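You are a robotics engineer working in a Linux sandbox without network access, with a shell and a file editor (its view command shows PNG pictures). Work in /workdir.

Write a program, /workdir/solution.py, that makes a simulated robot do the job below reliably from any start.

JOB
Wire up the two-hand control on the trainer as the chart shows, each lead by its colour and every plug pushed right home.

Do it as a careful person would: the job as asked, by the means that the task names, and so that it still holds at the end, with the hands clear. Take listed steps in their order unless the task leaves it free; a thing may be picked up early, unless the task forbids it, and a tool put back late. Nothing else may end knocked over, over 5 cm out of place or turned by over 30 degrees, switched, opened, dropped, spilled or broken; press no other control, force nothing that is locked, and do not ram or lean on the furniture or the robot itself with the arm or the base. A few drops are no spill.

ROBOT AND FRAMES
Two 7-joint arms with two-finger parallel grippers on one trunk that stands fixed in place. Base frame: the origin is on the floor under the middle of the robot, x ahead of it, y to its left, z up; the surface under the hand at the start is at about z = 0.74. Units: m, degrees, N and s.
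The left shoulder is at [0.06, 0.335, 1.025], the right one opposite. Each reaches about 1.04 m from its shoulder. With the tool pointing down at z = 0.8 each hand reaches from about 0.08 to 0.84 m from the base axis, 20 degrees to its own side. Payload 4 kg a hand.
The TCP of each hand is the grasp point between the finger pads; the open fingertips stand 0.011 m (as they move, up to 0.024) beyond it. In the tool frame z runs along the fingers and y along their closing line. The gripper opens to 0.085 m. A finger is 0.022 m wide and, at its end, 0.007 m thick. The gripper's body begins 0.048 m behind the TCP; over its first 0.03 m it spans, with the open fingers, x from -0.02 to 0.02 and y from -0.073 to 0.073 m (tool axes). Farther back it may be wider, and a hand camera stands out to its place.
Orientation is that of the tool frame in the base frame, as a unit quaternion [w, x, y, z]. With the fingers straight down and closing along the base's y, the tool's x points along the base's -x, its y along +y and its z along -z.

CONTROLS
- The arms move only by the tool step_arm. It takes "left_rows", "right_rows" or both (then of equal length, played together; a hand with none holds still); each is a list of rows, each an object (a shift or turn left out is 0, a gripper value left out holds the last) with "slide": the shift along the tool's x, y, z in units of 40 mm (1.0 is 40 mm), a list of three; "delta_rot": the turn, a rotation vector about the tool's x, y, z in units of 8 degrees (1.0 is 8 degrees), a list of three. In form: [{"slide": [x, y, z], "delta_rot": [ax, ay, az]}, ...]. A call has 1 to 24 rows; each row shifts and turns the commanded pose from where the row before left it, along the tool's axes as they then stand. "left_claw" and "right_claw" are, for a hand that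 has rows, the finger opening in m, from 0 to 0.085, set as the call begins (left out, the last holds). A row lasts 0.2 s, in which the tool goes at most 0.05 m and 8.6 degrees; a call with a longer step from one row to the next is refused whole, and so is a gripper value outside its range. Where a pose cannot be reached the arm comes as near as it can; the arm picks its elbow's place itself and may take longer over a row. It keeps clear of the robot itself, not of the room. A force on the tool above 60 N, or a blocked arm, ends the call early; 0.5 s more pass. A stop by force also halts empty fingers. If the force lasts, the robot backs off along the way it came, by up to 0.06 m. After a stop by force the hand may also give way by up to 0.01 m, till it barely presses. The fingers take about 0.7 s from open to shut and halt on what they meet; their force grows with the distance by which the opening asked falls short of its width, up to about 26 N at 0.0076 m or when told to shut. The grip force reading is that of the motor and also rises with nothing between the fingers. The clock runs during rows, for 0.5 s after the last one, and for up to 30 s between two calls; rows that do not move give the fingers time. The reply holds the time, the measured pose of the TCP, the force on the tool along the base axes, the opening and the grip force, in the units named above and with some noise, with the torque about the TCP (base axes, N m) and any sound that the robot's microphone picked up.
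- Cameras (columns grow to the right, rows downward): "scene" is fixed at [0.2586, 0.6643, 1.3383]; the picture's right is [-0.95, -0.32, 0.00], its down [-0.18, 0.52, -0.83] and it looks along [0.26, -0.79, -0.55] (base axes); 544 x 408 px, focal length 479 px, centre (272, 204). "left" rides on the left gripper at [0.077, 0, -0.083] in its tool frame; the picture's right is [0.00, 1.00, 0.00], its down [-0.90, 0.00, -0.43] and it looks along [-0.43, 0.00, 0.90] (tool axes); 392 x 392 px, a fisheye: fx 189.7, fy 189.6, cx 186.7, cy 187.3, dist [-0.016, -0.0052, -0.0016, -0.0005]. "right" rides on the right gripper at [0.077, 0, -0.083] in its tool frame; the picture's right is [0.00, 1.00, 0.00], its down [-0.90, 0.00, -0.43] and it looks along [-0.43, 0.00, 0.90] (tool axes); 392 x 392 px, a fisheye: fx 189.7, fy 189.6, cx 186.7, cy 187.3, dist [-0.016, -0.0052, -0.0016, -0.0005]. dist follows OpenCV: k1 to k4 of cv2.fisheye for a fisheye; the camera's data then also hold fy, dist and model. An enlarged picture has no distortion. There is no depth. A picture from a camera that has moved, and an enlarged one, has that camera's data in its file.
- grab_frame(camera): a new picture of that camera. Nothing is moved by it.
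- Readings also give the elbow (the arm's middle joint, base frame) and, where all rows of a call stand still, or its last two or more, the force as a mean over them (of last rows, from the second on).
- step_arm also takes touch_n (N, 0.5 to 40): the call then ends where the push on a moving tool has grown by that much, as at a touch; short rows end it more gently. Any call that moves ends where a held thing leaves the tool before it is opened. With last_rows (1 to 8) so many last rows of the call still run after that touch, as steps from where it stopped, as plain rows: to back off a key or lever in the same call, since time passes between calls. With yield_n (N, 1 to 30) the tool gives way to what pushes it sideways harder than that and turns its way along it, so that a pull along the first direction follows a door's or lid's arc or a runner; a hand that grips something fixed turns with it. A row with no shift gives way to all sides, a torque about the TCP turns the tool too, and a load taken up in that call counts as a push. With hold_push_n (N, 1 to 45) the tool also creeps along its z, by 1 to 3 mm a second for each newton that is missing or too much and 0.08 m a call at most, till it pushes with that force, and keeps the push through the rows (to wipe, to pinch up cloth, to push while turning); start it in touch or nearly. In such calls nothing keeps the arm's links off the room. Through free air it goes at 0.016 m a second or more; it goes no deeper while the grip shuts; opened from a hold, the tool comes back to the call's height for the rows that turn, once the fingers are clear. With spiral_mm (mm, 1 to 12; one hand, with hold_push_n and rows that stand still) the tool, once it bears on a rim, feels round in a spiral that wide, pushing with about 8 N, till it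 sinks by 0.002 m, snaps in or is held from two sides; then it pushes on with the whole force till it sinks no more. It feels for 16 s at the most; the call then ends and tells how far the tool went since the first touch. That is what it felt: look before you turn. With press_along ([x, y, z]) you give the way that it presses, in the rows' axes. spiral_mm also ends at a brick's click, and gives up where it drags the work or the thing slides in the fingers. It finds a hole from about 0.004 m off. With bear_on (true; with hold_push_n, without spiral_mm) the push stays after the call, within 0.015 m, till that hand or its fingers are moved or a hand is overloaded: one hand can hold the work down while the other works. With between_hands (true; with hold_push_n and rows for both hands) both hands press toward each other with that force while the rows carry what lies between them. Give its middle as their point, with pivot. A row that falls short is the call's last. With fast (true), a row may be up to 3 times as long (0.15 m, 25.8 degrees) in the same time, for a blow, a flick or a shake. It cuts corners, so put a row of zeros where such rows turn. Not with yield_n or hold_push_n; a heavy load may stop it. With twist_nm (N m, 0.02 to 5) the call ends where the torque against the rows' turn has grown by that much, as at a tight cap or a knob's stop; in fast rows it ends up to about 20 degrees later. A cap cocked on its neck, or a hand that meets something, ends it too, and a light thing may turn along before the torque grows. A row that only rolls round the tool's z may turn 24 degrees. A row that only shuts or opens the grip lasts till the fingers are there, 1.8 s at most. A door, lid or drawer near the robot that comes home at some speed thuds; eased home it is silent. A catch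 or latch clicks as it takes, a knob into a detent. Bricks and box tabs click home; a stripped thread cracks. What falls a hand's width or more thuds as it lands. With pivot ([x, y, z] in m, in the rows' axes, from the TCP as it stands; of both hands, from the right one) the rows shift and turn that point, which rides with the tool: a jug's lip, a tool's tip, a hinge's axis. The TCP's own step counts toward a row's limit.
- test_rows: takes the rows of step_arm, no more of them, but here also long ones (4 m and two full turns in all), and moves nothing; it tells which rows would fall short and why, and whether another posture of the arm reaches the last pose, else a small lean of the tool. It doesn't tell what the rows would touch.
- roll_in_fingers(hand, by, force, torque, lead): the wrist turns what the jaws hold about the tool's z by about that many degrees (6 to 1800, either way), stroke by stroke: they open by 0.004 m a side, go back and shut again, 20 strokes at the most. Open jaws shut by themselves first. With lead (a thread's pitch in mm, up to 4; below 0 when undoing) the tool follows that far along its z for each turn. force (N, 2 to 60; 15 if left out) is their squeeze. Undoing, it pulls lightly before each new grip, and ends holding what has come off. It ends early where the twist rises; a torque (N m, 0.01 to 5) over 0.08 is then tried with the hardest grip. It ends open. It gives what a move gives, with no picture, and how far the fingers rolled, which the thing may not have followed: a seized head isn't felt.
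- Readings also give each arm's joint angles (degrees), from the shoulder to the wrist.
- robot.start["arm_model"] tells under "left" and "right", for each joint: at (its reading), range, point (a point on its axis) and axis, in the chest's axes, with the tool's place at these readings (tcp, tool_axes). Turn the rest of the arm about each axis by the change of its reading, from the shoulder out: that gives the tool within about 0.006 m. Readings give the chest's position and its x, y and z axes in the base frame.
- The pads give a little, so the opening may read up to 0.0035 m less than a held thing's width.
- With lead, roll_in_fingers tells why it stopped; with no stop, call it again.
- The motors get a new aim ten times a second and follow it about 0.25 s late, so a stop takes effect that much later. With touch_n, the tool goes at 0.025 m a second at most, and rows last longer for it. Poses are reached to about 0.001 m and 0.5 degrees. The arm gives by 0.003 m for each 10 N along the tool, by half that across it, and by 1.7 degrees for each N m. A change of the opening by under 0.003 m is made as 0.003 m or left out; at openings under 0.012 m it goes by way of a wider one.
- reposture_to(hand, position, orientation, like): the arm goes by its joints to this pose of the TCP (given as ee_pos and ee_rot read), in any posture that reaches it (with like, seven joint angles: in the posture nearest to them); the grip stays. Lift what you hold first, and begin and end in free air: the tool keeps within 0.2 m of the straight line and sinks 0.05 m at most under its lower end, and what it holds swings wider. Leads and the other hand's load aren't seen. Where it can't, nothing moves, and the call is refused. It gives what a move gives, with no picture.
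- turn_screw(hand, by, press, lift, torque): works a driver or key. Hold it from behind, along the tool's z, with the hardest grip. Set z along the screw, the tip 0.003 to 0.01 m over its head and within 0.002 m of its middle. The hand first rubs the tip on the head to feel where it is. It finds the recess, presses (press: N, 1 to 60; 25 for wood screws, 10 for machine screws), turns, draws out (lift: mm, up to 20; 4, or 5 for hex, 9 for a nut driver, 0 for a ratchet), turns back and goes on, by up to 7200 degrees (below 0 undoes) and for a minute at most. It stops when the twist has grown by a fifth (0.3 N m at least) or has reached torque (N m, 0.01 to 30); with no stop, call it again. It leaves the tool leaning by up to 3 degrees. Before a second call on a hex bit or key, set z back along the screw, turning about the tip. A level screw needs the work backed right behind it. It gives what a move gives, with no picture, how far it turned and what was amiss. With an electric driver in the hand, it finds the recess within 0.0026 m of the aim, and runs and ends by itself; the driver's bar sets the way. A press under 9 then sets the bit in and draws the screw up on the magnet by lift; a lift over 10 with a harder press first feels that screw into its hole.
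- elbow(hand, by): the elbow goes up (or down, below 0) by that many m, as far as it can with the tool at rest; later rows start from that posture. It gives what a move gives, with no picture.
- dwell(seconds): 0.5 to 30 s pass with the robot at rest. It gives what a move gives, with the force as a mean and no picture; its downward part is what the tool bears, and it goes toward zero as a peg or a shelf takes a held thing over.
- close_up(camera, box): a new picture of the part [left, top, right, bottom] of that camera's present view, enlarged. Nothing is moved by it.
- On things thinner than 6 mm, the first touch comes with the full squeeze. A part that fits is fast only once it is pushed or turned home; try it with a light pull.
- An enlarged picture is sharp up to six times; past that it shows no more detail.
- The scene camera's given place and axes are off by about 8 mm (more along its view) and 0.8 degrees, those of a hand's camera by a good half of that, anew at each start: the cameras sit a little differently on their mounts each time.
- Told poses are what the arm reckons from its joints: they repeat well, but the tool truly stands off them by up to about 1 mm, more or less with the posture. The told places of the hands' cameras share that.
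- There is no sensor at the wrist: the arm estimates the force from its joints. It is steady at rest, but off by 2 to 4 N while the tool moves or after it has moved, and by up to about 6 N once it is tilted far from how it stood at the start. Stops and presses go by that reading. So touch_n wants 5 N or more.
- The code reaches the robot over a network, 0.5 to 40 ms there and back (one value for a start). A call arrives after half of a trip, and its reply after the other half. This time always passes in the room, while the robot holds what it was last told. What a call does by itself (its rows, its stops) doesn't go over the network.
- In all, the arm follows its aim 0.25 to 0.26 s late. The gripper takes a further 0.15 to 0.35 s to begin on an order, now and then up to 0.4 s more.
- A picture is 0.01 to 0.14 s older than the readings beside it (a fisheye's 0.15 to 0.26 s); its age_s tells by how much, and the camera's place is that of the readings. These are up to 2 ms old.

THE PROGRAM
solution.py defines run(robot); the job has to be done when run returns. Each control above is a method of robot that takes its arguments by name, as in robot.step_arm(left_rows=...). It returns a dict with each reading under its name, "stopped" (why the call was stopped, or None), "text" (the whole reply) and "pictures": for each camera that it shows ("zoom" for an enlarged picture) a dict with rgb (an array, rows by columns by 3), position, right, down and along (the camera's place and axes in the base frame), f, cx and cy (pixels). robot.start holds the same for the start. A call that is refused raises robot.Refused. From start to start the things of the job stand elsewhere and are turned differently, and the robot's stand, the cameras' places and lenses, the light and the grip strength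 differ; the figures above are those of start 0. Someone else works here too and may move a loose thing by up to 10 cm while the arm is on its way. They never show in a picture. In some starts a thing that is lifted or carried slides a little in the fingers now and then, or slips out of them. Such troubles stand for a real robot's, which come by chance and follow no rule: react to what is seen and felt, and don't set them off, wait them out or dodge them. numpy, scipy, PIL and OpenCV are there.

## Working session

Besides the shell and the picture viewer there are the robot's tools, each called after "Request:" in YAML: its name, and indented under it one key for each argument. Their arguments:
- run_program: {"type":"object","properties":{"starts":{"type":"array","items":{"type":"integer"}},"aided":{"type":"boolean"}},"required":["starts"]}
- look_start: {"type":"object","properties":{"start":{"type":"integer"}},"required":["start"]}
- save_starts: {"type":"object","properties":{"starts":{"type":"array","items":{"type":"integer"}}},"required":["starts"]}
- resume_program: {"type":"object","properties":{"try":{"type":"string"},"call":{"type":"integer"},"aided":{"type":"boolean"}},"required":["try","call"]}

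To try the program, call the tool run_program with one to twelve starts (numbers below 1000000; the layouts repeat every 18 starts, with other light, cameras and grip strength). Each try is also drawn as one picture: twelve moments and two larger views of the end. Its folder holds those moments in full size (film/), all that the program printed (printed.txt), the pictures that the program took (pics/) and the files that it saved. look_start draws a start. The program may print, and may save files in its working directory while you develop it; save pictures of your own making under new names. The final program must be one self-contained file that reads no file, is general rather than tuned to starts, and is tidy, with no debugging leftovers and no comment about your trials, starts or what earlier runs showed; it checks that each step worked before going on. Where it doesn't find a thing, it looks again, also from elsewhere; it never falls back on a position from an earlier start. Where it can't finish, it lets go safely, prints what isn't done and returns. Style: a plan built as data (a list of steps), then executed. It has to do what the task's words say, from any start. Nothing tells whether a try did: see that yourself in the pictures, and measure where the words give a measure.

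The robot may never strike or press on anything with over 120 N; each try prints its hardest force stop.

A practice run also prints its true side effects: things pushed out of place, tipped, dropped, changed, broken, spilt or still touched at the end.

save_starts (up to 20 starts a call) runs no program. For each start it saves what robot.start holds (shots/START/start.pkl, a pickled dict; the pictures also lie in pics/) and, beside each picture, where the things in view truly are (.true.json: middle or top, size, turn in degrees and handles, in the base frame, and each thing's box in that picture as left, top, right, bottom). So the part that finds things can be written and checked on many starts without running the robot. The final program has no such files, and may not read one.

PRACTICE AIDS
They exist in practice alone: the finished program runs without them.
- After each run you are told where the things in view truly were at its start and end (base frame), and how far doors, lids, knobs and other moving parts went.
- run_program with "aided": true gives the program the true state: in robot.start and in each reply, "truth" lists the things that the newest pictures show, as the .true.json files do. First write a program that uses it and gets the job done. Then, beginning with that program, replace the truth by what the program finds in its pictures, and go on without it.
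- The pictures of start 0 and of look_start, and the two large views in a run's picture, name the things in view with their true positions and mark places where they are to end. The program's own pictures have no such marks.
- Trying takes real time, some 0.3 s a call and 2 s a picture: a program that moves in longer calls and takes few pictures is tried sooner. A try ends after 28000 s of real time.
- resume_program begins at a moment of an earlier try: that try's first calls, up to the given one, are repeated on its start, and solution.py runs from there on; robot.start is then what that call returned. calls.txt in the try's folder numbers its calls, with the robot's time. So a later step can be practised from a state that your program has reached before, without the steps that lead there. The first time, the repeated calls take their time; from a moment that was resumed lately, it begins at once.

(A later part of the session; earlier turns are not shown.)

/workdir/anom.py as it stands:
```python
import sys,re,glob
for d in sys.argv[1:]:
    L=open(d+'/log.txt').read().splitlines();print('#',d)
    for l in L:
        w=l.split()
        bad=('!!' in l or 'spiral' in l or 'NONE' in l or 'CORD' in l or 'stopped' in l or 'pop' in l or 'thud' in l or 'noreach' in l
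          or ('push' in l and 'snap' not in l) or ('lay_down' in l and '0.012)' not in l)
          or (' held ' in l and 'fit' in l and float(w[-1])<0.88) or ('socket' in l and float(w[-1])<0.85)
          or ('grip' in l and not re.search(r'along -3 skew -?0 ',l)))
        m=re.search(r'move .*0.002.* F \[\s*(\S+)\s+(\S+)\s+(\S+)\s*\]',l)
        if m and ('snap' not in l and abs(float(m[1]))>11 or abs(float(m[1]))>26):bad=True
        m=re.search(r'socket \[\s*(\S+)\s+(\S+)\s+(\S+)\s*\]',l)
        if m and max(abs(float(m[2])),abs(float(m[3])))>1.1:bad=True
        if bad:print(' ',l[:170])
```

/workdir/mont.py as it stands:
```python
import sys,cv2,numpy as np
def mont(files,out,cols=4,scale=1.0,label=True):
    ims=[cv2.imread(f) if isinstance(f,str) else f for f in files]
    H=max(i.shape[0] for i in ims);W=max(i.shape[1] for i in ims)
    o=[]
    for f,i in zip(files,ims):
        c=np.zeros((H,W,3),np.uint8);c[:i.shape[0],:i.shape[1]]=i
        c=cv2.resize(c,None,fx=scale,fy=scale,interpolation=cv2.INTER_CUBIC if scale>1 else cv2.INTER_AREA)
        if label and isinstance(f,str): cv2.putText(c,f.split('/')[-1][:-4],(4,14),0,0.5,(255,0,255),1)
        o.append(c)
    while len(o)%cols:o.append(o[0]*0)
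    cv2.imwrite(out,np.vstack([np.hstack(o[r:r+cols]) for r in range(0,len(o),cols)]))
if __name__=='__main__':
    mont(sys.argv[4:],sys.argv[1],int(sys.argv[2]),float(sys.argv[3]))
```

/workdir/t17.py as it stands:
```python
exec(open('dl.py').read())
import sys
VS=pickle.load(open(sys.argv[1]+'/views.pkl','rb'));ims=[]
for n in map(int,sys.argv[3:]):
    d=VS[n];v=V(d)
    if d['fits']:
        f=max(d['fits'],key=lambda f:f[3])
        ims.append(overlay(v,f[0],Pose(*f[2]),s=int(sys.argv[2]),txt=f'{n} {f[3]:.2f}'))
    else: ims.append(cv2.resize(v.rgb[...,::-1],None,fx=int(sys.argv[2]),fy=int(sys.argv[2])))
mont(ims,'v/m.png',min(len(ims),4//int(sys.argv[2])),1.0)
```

Request:
run_program:
  starts: [35,26,52,58,31,44]

```text
start 35: the program ran to its end; ended at 561 s after 406 calls; force stops 0; side effects: none; picture: runs/019_start35/film.png
truly, at the start (base frame, m): red patch lead middle [0.419, 0.246, 0.743]; red patch plug middle [0.506, 0.225, 0.746], turned -78.0 degrees; red patch plug middle [0.489, 0.303, 0.746], turned -78.0 degrees; black patch lead middle [0.254, -0.077, 0.742]; black patch plug middle [0.301, 0.052, 0.746], turned -66.0 degrees; black patch plug middle [0.381, -0.131, 0.746], turned -66.0 degrees; yellow patch lead middle [0.259, -0.351, 0.743]; yellow patch plug middle [0.34, -0.391, 0.746], turned -90.0 degrees; yellow patch plug middle [0.34, -0.311, 0.746], turned -90.0 degrees; blue patch lead middle [0.318, -0.255, 0.743]; blue patch plug middle [0.402, -0.271, 0.746], turned -80.0 degrees; blue patch plug middle [0.391, -0.212, 0.746], turned -80.0 degrees; left trainer key middle [0.525, 0.078, 0.822], slid to -0.0 (shut 0.0, open 0.004); right trainer key middle [0.525, -0.217, 0.822], slid to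 -0.0 (shut 0.0, open 0.004)
truly, at the end (base frame, m): red patch lead middle [0.38, 0.052, 0.769]; red patch plug middle [0.457, -0.008, 0.78], turned -90.0 degrees; red patch plug middle [0.457, 0.114, 0.78], turned -90.0 degrees; black patch lead middle [0.369, -0.069, 0.763]; black patch plug middle [0.457, 0.042, 0.78], turned -90.0 degrees; black patch plug middle [0.457, -0.181, 0.78], turned -90.0 degrees; yellow patch lead middle [0.381, -0.192, 0.768]; yellow patch plug middle [0.457, -0.253, 0.78], turned -90.0 degrees; yellow patch plug middle [0.457, -0.132, 0.78], turned -90.0 degrees; blue patch lead middle [0.378, -0.069, 0.77]; blue patch plug middle [0.457, -0.096, 0.78], turned -90.0 degrees; blue patch plug middle [0.457, -0.044, 0.78], turned -90.0 degrees; right trainer key middle [0.525, -0.217, 0.822], slid to -0.0 (shut 0.0, open 0.004); left trainer key middle [0.525, 0.078, 0.822], slid to -0.0 (shut 0.0, open 0.004); wiring chart middle [0.745, -0.159, 0.873], turned -102.0 degrees
truly, parts that move: left trainer key slides from 0 (shut) to 4 (open) mm: -0 at the start, -0 to -0 on the way, -0 at the end; right trainer key slides from 0 (shut) to 4 (open) mm: -0 at the start, -0 to -0 on the way, -0 at the end
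seated 8 views 100 real 975 s

start 26: the program ran to its end; ended at 501 s after 364 calls; force stops 0; side effects: none; picture: runs/019_start26/film.png
truly, at the start (base frame, m): red patch lead middle [0.495, 0.216, 0.743]; red patch plug middle [0.582, 0.195, 0.746], turned -77.0 degrees; red patch plug middle [0.565, 0.273, 0.746], turned -77.0 degrees; black patch lead middle [0.412, 0.026, 0.743]; black patch plug middle [0.523, 0.108, 0.746], turned -100.0 degrees; black patch plug middle [0.488, -0.089, 0.746], turned -100.0 degrees; yellow patch lead middle [0.356, -0.239, 0.743]; yellow patch plug middle [0.437, -0.279, 0.746], turned -90.0 degrees; yellow patch plug middle [0.438, -0.199, 0.747], turned -90.0 degrees; blue patch lead middle [0.446, -0.23, 0.743]; blue patch plug middle [0.515, -0.286, 0.746], turned -93.0 degrees; blue patch plug middle [0.519, -0.226, 0.746], turned -93.0 degrees; left trainer key middle [0.625, 0.078, 0.822], slid to -0.0 (shut 0.0, open 0.004); right trainer key middle [0.625, -0.217, 0.822], slid to -0.0 (shut 0.0, open 0.004); wiring chart middle [0.854, -0.048, 0.873], turned -93.0 degrees
truly, at the end (base frame, m): red patch lead middle [0.48, 0.052, 0.77]; red patch plug middle [0.557, -0.008, 0.78], turned -90.0 degrees; red patch plug middle [0.557, 0.114, 0.78], turned -90.0 degrees; black patch lead middle [0.469, -0.069, 0.763]; black patch plug middle [0.557, 0.042, 0.78], turned -90.0 degrees; black patch plug middle [0.557, -0.181, 0.78], turned -90.0 degrees; yellow patch lead middle [0.481, -0.192, 0.768]; yellow patch plug middle [0.557, -0.253, 0.78], turned -90.0 degrees; yellow patch plug middle [0.557, -0.132, 0.78], turned -90.0 degrees; blue patch lead middle [0.486,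 -0.053, 0.761]; blue patch plug middle [0.557, -0.096, 0.78], turned -90.0 degrees; blue patch plug middle [0.557, -0.044, 0.78], turned -90.0 degrees; right trainer key middle [0.625, -0.217, 0.822], slid to -0.0 (shut 0.0, open 0.004); left trainer key middle [0.625, 0.078, 0.822], slid to -0.0 (shut 0.0, open 0.004)
truly, parts that move: left trainer key slides from 0 (shut) to 4 (open) mm: -0 at the start, -0 to -0 on the way, -0 at the end; right trainer key slides from 0 (shut) to 4 (open) mm: -0 at the start, -0 to -0 on the way, -0 at the end
seated 8 views 90 real 931 s

start 52: the program ran to its end; ended at 465 s after 343 calls; force stops 0; side effects: none; picture: runs/019_start52/film.png
truly, at the start (base frame, m): red patch lead middle [0.42, 0.115, 0.743]; red patch plug middle [0.5, 0.075, 0.746], turned -90.0 degrees; red patch plug middle [0.5, 0.155, 0.746], turned -90.0 degrees; black patch lead middle [0.37, -0.08, 0.742]; black patch plug middle [0.406, 0.052, 0.746], turned -62.0 degrees; black patch plug middle [0.5, -0.125, 0.746], turned -62.0 degrees; yellow patch lead middle [0.551, -0.363, 0.743]; yellow patch plug middle [0.592, -0.444, 0.746], turned -127.0 degrees; yellow patch plug middle [0.64, -0.38, 0.746], turned -127.0 degrees; blue patch lead middle [0.434, -0.25, 0.743]; blue patch plug middle [0.509, -0.291, 0.746], turned -98.0 degrees; blue patch plug middle [0.517, -0.231, 0.746], turned -98.0 degrees; left trainer key middle [0.625, 0.078, 0.822], slid to -0.0 (shut 0.0, open 0.004); right trainer key middle [0.625, -0.217, 0.822], slid to -0.0 (shut 0.0, open 0.004)
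truly, at the end (base frame, m): red patch lead middle [0.48, 0.052, 0.769]; red patch plug middle [0.557, -0.008, 0.78], turned -90.0 degrees; red patch plug middle [0.557, 0.114, 0.78], turned -90.0 degrees; black patch lead middle [0.469, -0.069, 0.763]; black patch plug middle [0.557, 0.042, 0.78], turned -90.0 degrees; black patch plug middle [0.557, -0.181, 0.78], turned -90.0 degrees; yellow patch lead middle [0.481, -0.192, 0.768]; yellow patch plug middle [0.557, -0.253, 0.78], turned -90.0 degrees; yellow patch plug middle [0.557, -0.132, 0.78], turned -90.0 degrees; blue patch lead middle [0.479, -0.069, 0.77]; blue patch plug middle [0.557, -0.096, 0.78], turned -90.0 degrees; blue patch plug middle [0.557, -0.044, 0.78], turned -90.0 degrees; right trainer key middle [0.625, -0.217, 0.822], slid to -0.0 (shut 0.0, open 0.004); left trainer key middle [0.625, 0.078, 0.822], slid to -0.0 (shut 0.0, open 0.004); wiring chart middle [0.793, -0.088, 0.873], turned -91.0 degrees
truly, parts that move: left trainer key slides from 0 (shut) to 4 (open) mm: -0 at the start, -0 to -0 on the way, -0 at the end; right trainer key slides from 0 (shut) to 4 (open) mm: -0 at the start, -0 to -0 on the way, -0 at the end
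seated 8 views 86 real 842 s

start 58: the program ran to its end; ended at 83 s after 69 calls; force stops 0; side effects: none; picture: runs/019_start58/film.png
truly, at the start (base frame, m): red patch lead middle [0.251, 0.248, 0.743]; red patch plug middle [0.295, 0.169, 0.746], turned -124.0 degrees; red patch plug middle [0.34, 0.235, 0.746], turned -125.0 degrees; black patch lead middle [0.267, -0.013, 0.742]; black patch plug middle [0.316, 0.115, 0.746], turned -68.0 degrees; black patch plug middle [0.392, -0.07, 0.746], turned -68.0 degrees; yellow patch lead middle [0.311, -0.309, 0.743]; yellow patch plug middle [0.393, -0.346, 0.746], turned -88.0 degrees; yellow patch plug middle [0.391, -0.266, 0.746], turned -88.0 degrees; blue patch lead middle [0.282, -0.223, 0.743]; blue patch plug middle [0.366, -0.228, 0.746], turned -73.0 degrees; blue patch plug middle [0.348, -0.171, 0.746], turned -73.0 degrees; right trainer key middle [0.525, -0.217, 0.822], slid to -0.0 (shut 0.0, open 0.004); left trainer key middle [0.525, 0.078, 0.822], slid to -0.0 (shut 0.0, open 0.004); wiring chart middle [0.741, -0.087, 0.873], turned -71.0 degrees
truly, at the end (base frame, m): red patch lead middle [0.251, 0.248, 0.743]; red patch plug middle [0.295, 0.169, 0.746], turned -124.0 degrees; red patch plug middle [0.34, 0.235, 0.746], turned -125.0 degrees; black patch lead middle [0.267, -0.013, 0.742]; black patch plug middle [0.316, 0.115, 0.746], turned -68.0 degrees; black patch plug middle [0.392, -0.07, 0.746], turned -68.0 degrees; yellow patch lead middle [0.311, -0.309, 0.743]; yellow patch plug middle [0.393, -0.346, 0.746], turned -88.0 degrees; yellow patch plug middle [0.391, -0.266, 0.746], turned -88.0 degrees; blue patch lead middle [0.282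, -0.223, 0.743]; blue patch plug middle [0.366, -0.228, 0.746], turned -73.0 degrees; blue patch plug middle [0.348, -0.171, 0.746], turned -73.0 degrees; right trainer key middle [0.525, -0.217, 0.822], slid to -0.0 (shut 0.0, open 0.004); left trainer key middle [0.525, 0.078, 0.822], slid to -0.0 (shut 0.0, open 0.004); wiring chart middle [0.741, -0.087, 0.873], turned -71.0 degrees
truly, parts that move: right trainer key slides from 0 (shut) to 4 (open) mm: -0 at the start, -0 to -0 on the way, -0 at the end; left trainer key slides from 0 (shut) to 4 (open) mm: -0 at the start, -0 to -0 on the way, -0 at the end
study_chart  : the chart cannot be read
study_chart  : the chart cannot be read
Not done: no lead is plugged in.
seated 0 views 20 real 120 s

start 31: the program ran to its end; ended at 487 s after 357 calls; force stops 0; side effects: none; picture: runs/019_start31/film.png
truly, at the start (base frame, m): red patch lead middle [0.403, 0.3, 0.743]; red patch plug middle [0.474, 0.245, 0.746], turned -101.0 degrees; red patch plug middle [0.489, 0.323, 0.746], turned -101.0 degrees; black patch lead middle [0.355, 0.086, 0.743]; black patch plug middle [0.464, 0.17, 0.746], turned -99.0 degrees; black patch plug middle [0.433, -0.028, 0.746], turned -99.0 degrees; yellow patch lead middle [0.374, -0.235, 0.743]; yellow patch plug middle [0.442, -0.295, 0.746], turned -106.0 degrees; yellow patch plug middle [0.463, -0.218, 0.746], turned -106.0 degrees; blue patch lead middle [0.336, -0.123, 0.743]; blue patch plug middle [0.419, -0.143, 0.746], turned -83.0 degrees; blue patch plug middle [0.411, -0.084, 0.746], turned -83.0 degrees; left trainer key middle [0.575, 0.178, 0.822], slid to -0.0 (shut 0.0, open 0.004); right trainer key middle [0.575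, -0.117, 0.822], slid to -0.0 (shut 0.0, open 0.004); wiring chart middle [0.721, -0.079, 0.873], turned -88.0 degrees
truly, at the end (base frame, m): red patch lead middle [0.43, 0.152, 0.77]; red patch plug middle [0.507, 0.092, 0.78], turned -90.0 degrees; red patch plug middle [0.507, 0.214, 0.78], turned -90.0 degrees; black patch lead middle [0.419, 0.031, 0.762]; black patch plug middle [0.507, 0.142, 0.78], turned -90.0 degrees; black patch plug middle [0.507, -0.081, 0.78], turned -90.0 degrees; yellow patch lead middle [0.431, -0.092, 0.768]; yellow patch plug middle [0.507, -0.153, 0.78], turned -90.0 degrees; yellow patch plug middle [0.507, -0.032, 0.78], turned -90.0 degrees; blue patch lead middle [0.428, 0.031, 0.77]; blue patch plug middle [0.507, 0.004, 0.78], turned -90.0 degrees; blue patch plug middle [0.507, 0.056, 0.78], turned -90.0 degrees; left trainer key middle [0.575, 0.178, 0.822], slid to -0.0 (shut 0.0, open 0.004); right trainer key middle [0.575, -0.117, 0.822], slid to -0.0 (shut 0.0, open 0.004); wiring chart middle [0.721, -0.079, 0.873], turned -88.0 degrees
truly, parts that move: left trainer key slides from 0 (shut) to 4 (open) mm: -0 at the start, -0 to -0 on the way, -0 at the end; right trainer key slides from 0 (shut) to 4 (open) mm: -0 at the start, -0 to -0 on the way, -0 at the end
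seated 8 views 87 real 829 s

start 44: the program ran to its end; ended at 492 s after 370 calls; force stops 0; side effects: none; picture: runs/019_start44/film.png
truly, at the start (base frame, m): red patch lead middle [0.495, 0.216, 0.743]; red patch plug middle [0.582, 0.195, 0.746], turned -77.0 degrees; red patch plug middle [0.565, 0.273, 0.746], turned -77.0 degrees; black patch lead middle [0.412, 0.026, 0.743]; black patch plug middle [0.523, 0.108, 0.746], turned -100.0 degrees; black patch plug middle [0.488, -0.089, 0.746], turned -100.0 degrees; yellow patch lead middle [0.356, -0.239, 0.743]; yellow patch plug middle [0.437, -0.279, 0.746], turned -90.0 degrees; yellow patch plug middle [0.438, -0.199, 0.747], turned -90.0 degrees; blue patch lead middle [0.446, -0.23, 0.743]; blue patch plug middle [0.515, -0.286, 0.746], turned -93.0 degrees; blue patch plug middle [0.519, -0.226, 0.746], turned -93.0 degrees; left trainer key middle [0.625, 0.078, 0.822], slid to -0.0 (shut 0.0, open 0.004); right trainer key middle [0.625, -0.217, 0.822], slid to -0.0 (shut 0.0, open 0.004)
truly, at the end (base frame, m): red patch lead middle [0.48, 0.052, 0.77]; red patch plug middle [0.557, -0.008, 0.78], turned -90.0 degrees; red patch plug middle [0.557, 0.114, 0.78], turned -90.0 degrees; black patch lead middle [0.469, -0.069, 0.763]; black patch plug middle [0.557, 0.042, 0.78], turned -90.0 degrees; black patch plug middle [0.557, -0.181, 0.78], turned -90.0 degrees; yellow patch lead middle [0.481, -0.192, 0.769]; yellow patch plug middle [0.557, -0.253, 0.78], turned -90.0 degrees; yellow patch plug middle [0.557, -0.132, 0.78], turned -90.0 degrees; blue patch lead middle [0.485, -0.06, 0.779]; blue patch plug middle [0.557, -0.096, 0.78], turned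 -90.0 degrees; blue patch plug middle [0.557, -0.044, 0.78], turned -89.0 degrees; right trainer key middle [0.625, -0.217, 0.822], slid to -0.0 (shut 0.0, open 0.004); left trainer key middle [0.625, 0.078, 0.822], slid to -0.0 (shut 0.0, open 0.004)
truly, parts that move: left trainer key slides from 0 (shut) to 4 (open) mm: -0 at the start, -0 to -0 on the way, -0 at the end; right trainer key slides from 0 (shut) to 4 (open) mm: -0 at the start, -0 to -0 on the way, -0 at the end
seated 8 views 93 real 882 s
```

```bash
cd /workdir; python3 anom.py runs/019_* | cut -c1-200; grep -h "parking\|parked" runs/019_start{35,58,31}/log.txt | head -24; grep -h " ff " runs/019_*/log.txt | awk '{printf "%s ",$NF}'; python3 t17.py runs/019_start58 1 12 13 14 15
```

```text
# runs/019_start26
  [259]   socket [-0.   0.4 -0.1] 0.71
  [367] grip left (11.1,264.8,6.5 h12.5 r-0.4) along -3 skew 20 lean -14 roll 1 w 38 z 28.3 
  [384] lay_down (-0.09, np.float64(0.26641411298209877))
# runs/019_start31
  [365]   move right {'step': 0.002} (-19.8,-110.9,60.6 h0.5 r-3.3) F [-19.9  -3.1   6.9] w 0.0127  
  [366]   move right {'step': 0.002} (-19.5,-110.8,60.7 h0.5 r-3.6) F [-24.3  -4.3   8.4] w 0.0127  
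# runs/019_start35
  [80]   fit v17 black held (2.6,1.4,-20.0 h-0.1 r0.1) 0.84
  [84]   fit v18 black held (2.8,1.1,-20.0 h0.1 r-0.0) 0.82
  [116]   fit v24 black held (2.7,1.3,-19.8 h-0.2 r0.6) 0.82
  [410]   socket [0.  0.5 1.4] 0.95
  [418]   move right {'step': 0.002} (-19.3,-112.1,60.3 h0.5 r-3.1) F [-23.2  -1.1   3.5] w 0.0129  
  [420]   move right {'step': 0.002} (-18.8,-112.1,60.4 h0.5 r-3.4) F [-28.3  -2.    5.4] w 0.0129  
  [421]   move right {'step': 0.002} (-14.0,-111.8,59.9 h0.5 r-3.2) F [-27.   -0.9   1.4] w 0.0129  ['heard: snap']
  [479]   socket [-0.   0.6  0.4] 0.74
  [521]   socket [-0.1  0.7  0.1] 0.80
# runs/019_start44
  [81]   fit v20 black held (2.9,1.2,-19.7 h-0.2 r0.9) 0.82
  [84]   fit v21 black held (3.0,1.2,-19.8 h-0.0 r0.7) 0.81
  [116]   fit v27 black held (3.1,1.1,-20.9 h0.0 r0.8) 0.84
  [232] grip right (-80.4,17.1,7.2 h32.1 r-2.9) along -3 skew -10 lean 3 roll 2 w 33 z 25.7 
  [252]   socket [-0.   0.4  0.6] 0.76
  [290]   socket [-0.1 -0.3  0.5] 0.84
  [334]   socket [-0.   0.2  0.5] 0.79
  [357] grip left (12.2,264.8,6.1 h12.7 r-0.4) along -3 skew 20 lean -15 roll -0 w 38 z 28.3 
  [374] lay_down (-0.09, np.float64(0.2667528946376378))
  [452]   socket [-0.   0.6  1.2] 0.90
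# runs/019_start52
# runs/019_start58
  [64] !! let_go the chart cannot be read
  [76] !! let_go the chart cannot be read
[0]   parking left [-19.  13.   4.  92.  -1.  74. 165.]
[0]   parked left [-58.  20. -50.  91.  16.  77. 148.]
[0]   parking right [103. -39.  89.  94.  38.  88. 125.]
[0]   parked right [-59.  20. -50.  91.  15.  76. 148.]
[37]   parking right [-68.  26. -69.  91.  25.  79. 138.]
[37]   parked right [-68.  26. -69.  91.  25.  79. 138.]
[137]   parking left [-68.  27. -70.  92.  26.  79. 138.]
[137]   parked left [-68.  27. -70.  92.  26.  79. 138.]
[147]   parking right [-66.  25. -65.  91.  23.  79. 140.]
[147]   parked right [-66.  25. -65.  91.  23.  79. 140.]
[154]   parking left [-68.  27. -69.  91.  26.  80. 137.]
[154]   parked left [-68.  27. -69.  91.  26.  80. 137.]
[210]   parking right [-66.  24. -64.  91.  22.  78. 141.]
[210]   parked right [-66.  24. -64.  91.  22.  78. 141.]
[216]   parking left [-68.  28. -70.  91.  26.  80. 138.]
[216]   parked left [-68.  28. -70.  91.  26.  80. 138.]
[223]   parking right [-67.  26. -66.  91.  24.  79. 140.]
[223]   parked right [-67.  26. -66.  91.  24.  79. 140.]
[230]   parking left [-69.  28. -71.  91.  27.  80. 137.]
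[230]   parked left [-69.  28. -71.  91.  27.  80. 137.]
[235]   parking right [-69.  28. -72.  91.  28.  81. 136.]
[235]   parked right [-69.  28. -72.  91.  28.  81. 136.]
[241]   parking left [-68.  28. -71.  91.  27.  80. 137.]
[241]   parked left [-68.  28. -71.  91.  27.  80. 137.]
28.6 28.9 29.3 28.8 27.9 28.5 28.8 28.7 29.8 30.5 29.6 29.4 29.8 29.9 29.6 30.1 33.0 32.6 32.7 33.3 33.1 32.1 32.5 32.3 29.8 30.4 30.5 30.2 30.4 29.7 30.0 29.4 44.9 44.5 44.6 45.2 44.5 44.9 44.9 44.5 
```

View /workdir/v/m.png

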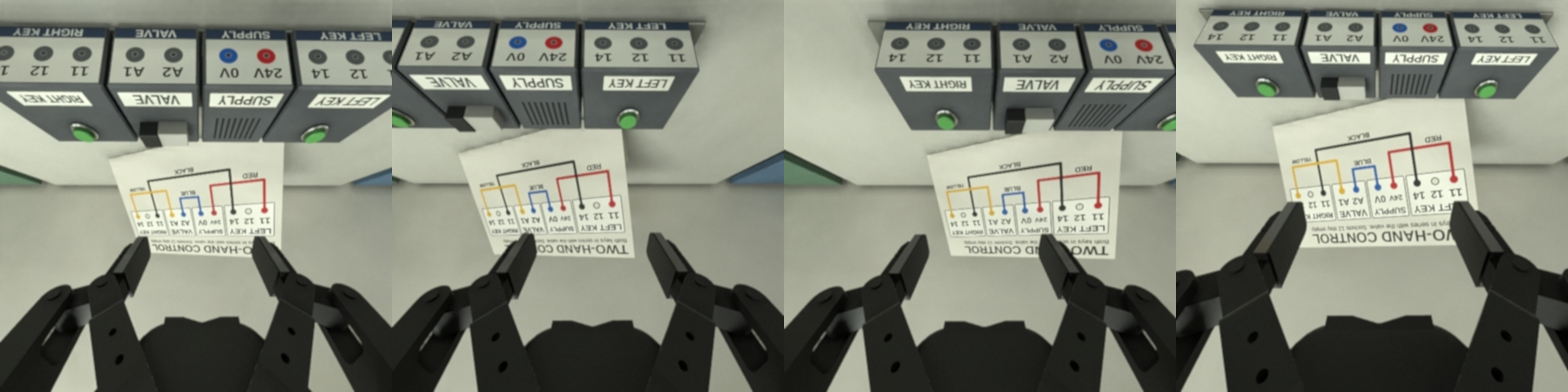

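```bash
cd /workdir && cat src/d_chart.py && cat dl.py && ls runs | tail -30
```

```text
# ----------------------------------------------------------------------------------------
# Reading the chart
# ----------------------------------------------------------------------------------------

def read_chart(view):
    """The wiring that the chart shows, as {colour: (left socket, right socket)}, or None.

    The chart draws each lead as a U that hangs from a row of dots, spaced as the sockets are.
    """
    points = grid([0.25, 0, 0.14], -Y, -turn(0, 54)[:, 0], 760, 400, 0.001)
    rgb = view.sample(view.balanced(), points)
    seen = ~hidden(view, points - view.camera.p, grown(TRAINER, 0.004))
    paper = np.maximum(cv2.morphologyEx(rgb.min(-1), cv2.MORPH_CLOSE, np.ones((21, 21), np.uint8)), 0.3)
    dots = []
    for colour in TINTS:
        strength = cv2.morphologyEx(cv2.GaussianBlur(tint(rgb, colour) / paper, (0, 0), 1.2), cv2.MORPH_TOPHAT,
                                    np.ones((21, 21), np.uint8))
        ink = (strength > 0.2) & seen
        strokes, count = ndimage.label(cv2.dilate(ink.astype(np.uint8), np.ones((15, 15), np.uint8)))
        if not count:
            return None
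        wire = np.argwhere(ink & (strokes == np.bincount(strokes[ink]).argmax()))[:, ::-1]
        left = wire[:, 0] < (wire[:, 0].min() + wire[:, 0].max()) / 2
        if left.sum() < 50 or (~left).sum() < 50:
            return None
        dots += [(*leg[leg[:, 1] < leg[:, 1].min() + 11].mean(0), colour) for leg in (wire[left], wire[~left])]
    columns, rows, colours = zip(*sorted(dots))
    columns, labels, places = np.array(columns), list(SOCKETS), np.array(list(SOCKETS.values()))

    def perspective(chosen):
        known = places[list(chosen)]
        a, b, c = np.linalg.lstsq(np.column_stack([known, np.ones(6), -known * columns]), columns, rcond=None)[0]
        return (a * places + b) / (c * places + 1)

    def misfit(chosen):
        return np.abs(perspective(chosen)[list(chosen)] - columns).max()

    chosen, runner_up = sorted(itertools.combinations(range(len(labels)), 6), key=misfit)[:2]
    row = np.polyfit(columns, rows, 1)
    if misfit(chosen) > min(2.5, 0.7 * misfit(runner_up)) or np.abs(np.polyval(row, columns) - rows).max() > 4:
        return None
    shade = cv2.GaussianBlur(rgb.max(-1) / paper, (0, 0), 1.5)
    shades = ndimage.map_coordinates(shade, [np.polyval(row, perspective(chosen)), perspective(chosen)], order=1)
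    rest = sorted(set(range(len(labels))) - set(chosen), key=lambda i: shades[i])
    if shades[rest[1]] > 0.7 * shades[rest[2]]:
        return None
    ends = sorted([*zip(chosen, colours), (rest[0], "black"), (rest[1], "black")])
    return {colour: tuple(labels[i] for i, other in ends if other == colour) for colour in COLOURS}


exec(open('src/a_core.py').read()+open('src/b_trainer.py').read()+open('src/c_plugs.py').read()+open('src/d_chart.py').read())
import pickle,glob,time
from mont import mont
def V(d):
    v=View(d['pic'],Pose(*d['bench']),d['mount']);v.tool=Pose(*d['tool']);v.width=d['width'];return v
def datasets():
    for f in sorted(glob.glob('runs/00[89]_*/data.pkl')):
        yield f.split('/')[1],pickle.load(open(f,'rb'))
def true_plugs(d,D,col=None):
    out=[]
    for t in d['truth']:
        if 'plug' in t['name'] and (col is None or t['name'].startswith(col)):
            hd=wrap(t['yaw']+90);u=turn(hd)[:,0];c=np.array(t['centre'])-D['true']-0.002*u
            out.append((t['name'].split()[0],placed(*c,hd)))
    return out
def rel(a,b):
    r=a.inverse()@b;return np.r_[r.p*1000,r.heading,r.rise]
np.set_printoptions(precision=1,suppress=True,linewidth=200)
def overlay(v,col,P,held=False,s=2,crop=None,txt=''):
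    im=cv2.resize(np.clip(255*(v.rgb[...,::-1]/255.)**0.7,0,255).astype(np.uint8),None,fx=s,fy=s,interpolation=cv2.INTER_CUBIC)
    image=cv2.GaussianBlur(tint(v.balanced(),col),(0,0),1.0)
    pts,nr=plug_outline(v,P);e=nearest_edges(image,v.project(P.carry(pts)),nr,4)
    for q in v.project(P.carry(pts)):cv2.circle(im,tuple(np.round(((q+.5)*s-.5)*16).astype(int)),16,(0,255,0),-1,cv2.LINE_AA,4)
    for q in e:
        if np.isfinite(q[0]):cv2.circle(im,tuple(np.round(((q+.5)*s-.5)*16).astype(int)),12,(255,0,255),-1,cv2.LINE_AA,4)
    if crop:im=im[:,crop[0]*s:crop[1]*s].copy()
    cv2.putText(im,txt,(4,14),0,0.5,(255,0,255),1)
    return im
009_start9
010_start0
011_start0
012_start19
012_start20
012_start21
012_start23
013_start21
014_start22
014_start24
014_start25
014_start26
014_start27
014_start39
016_start28
016_start29
016_start30
016_start31
016_start32
016_start33
016_start34
016_start35
018_start26
018_start35
019_start26
019_start31
019_start35
019_start44
019_start52
019_start58
```

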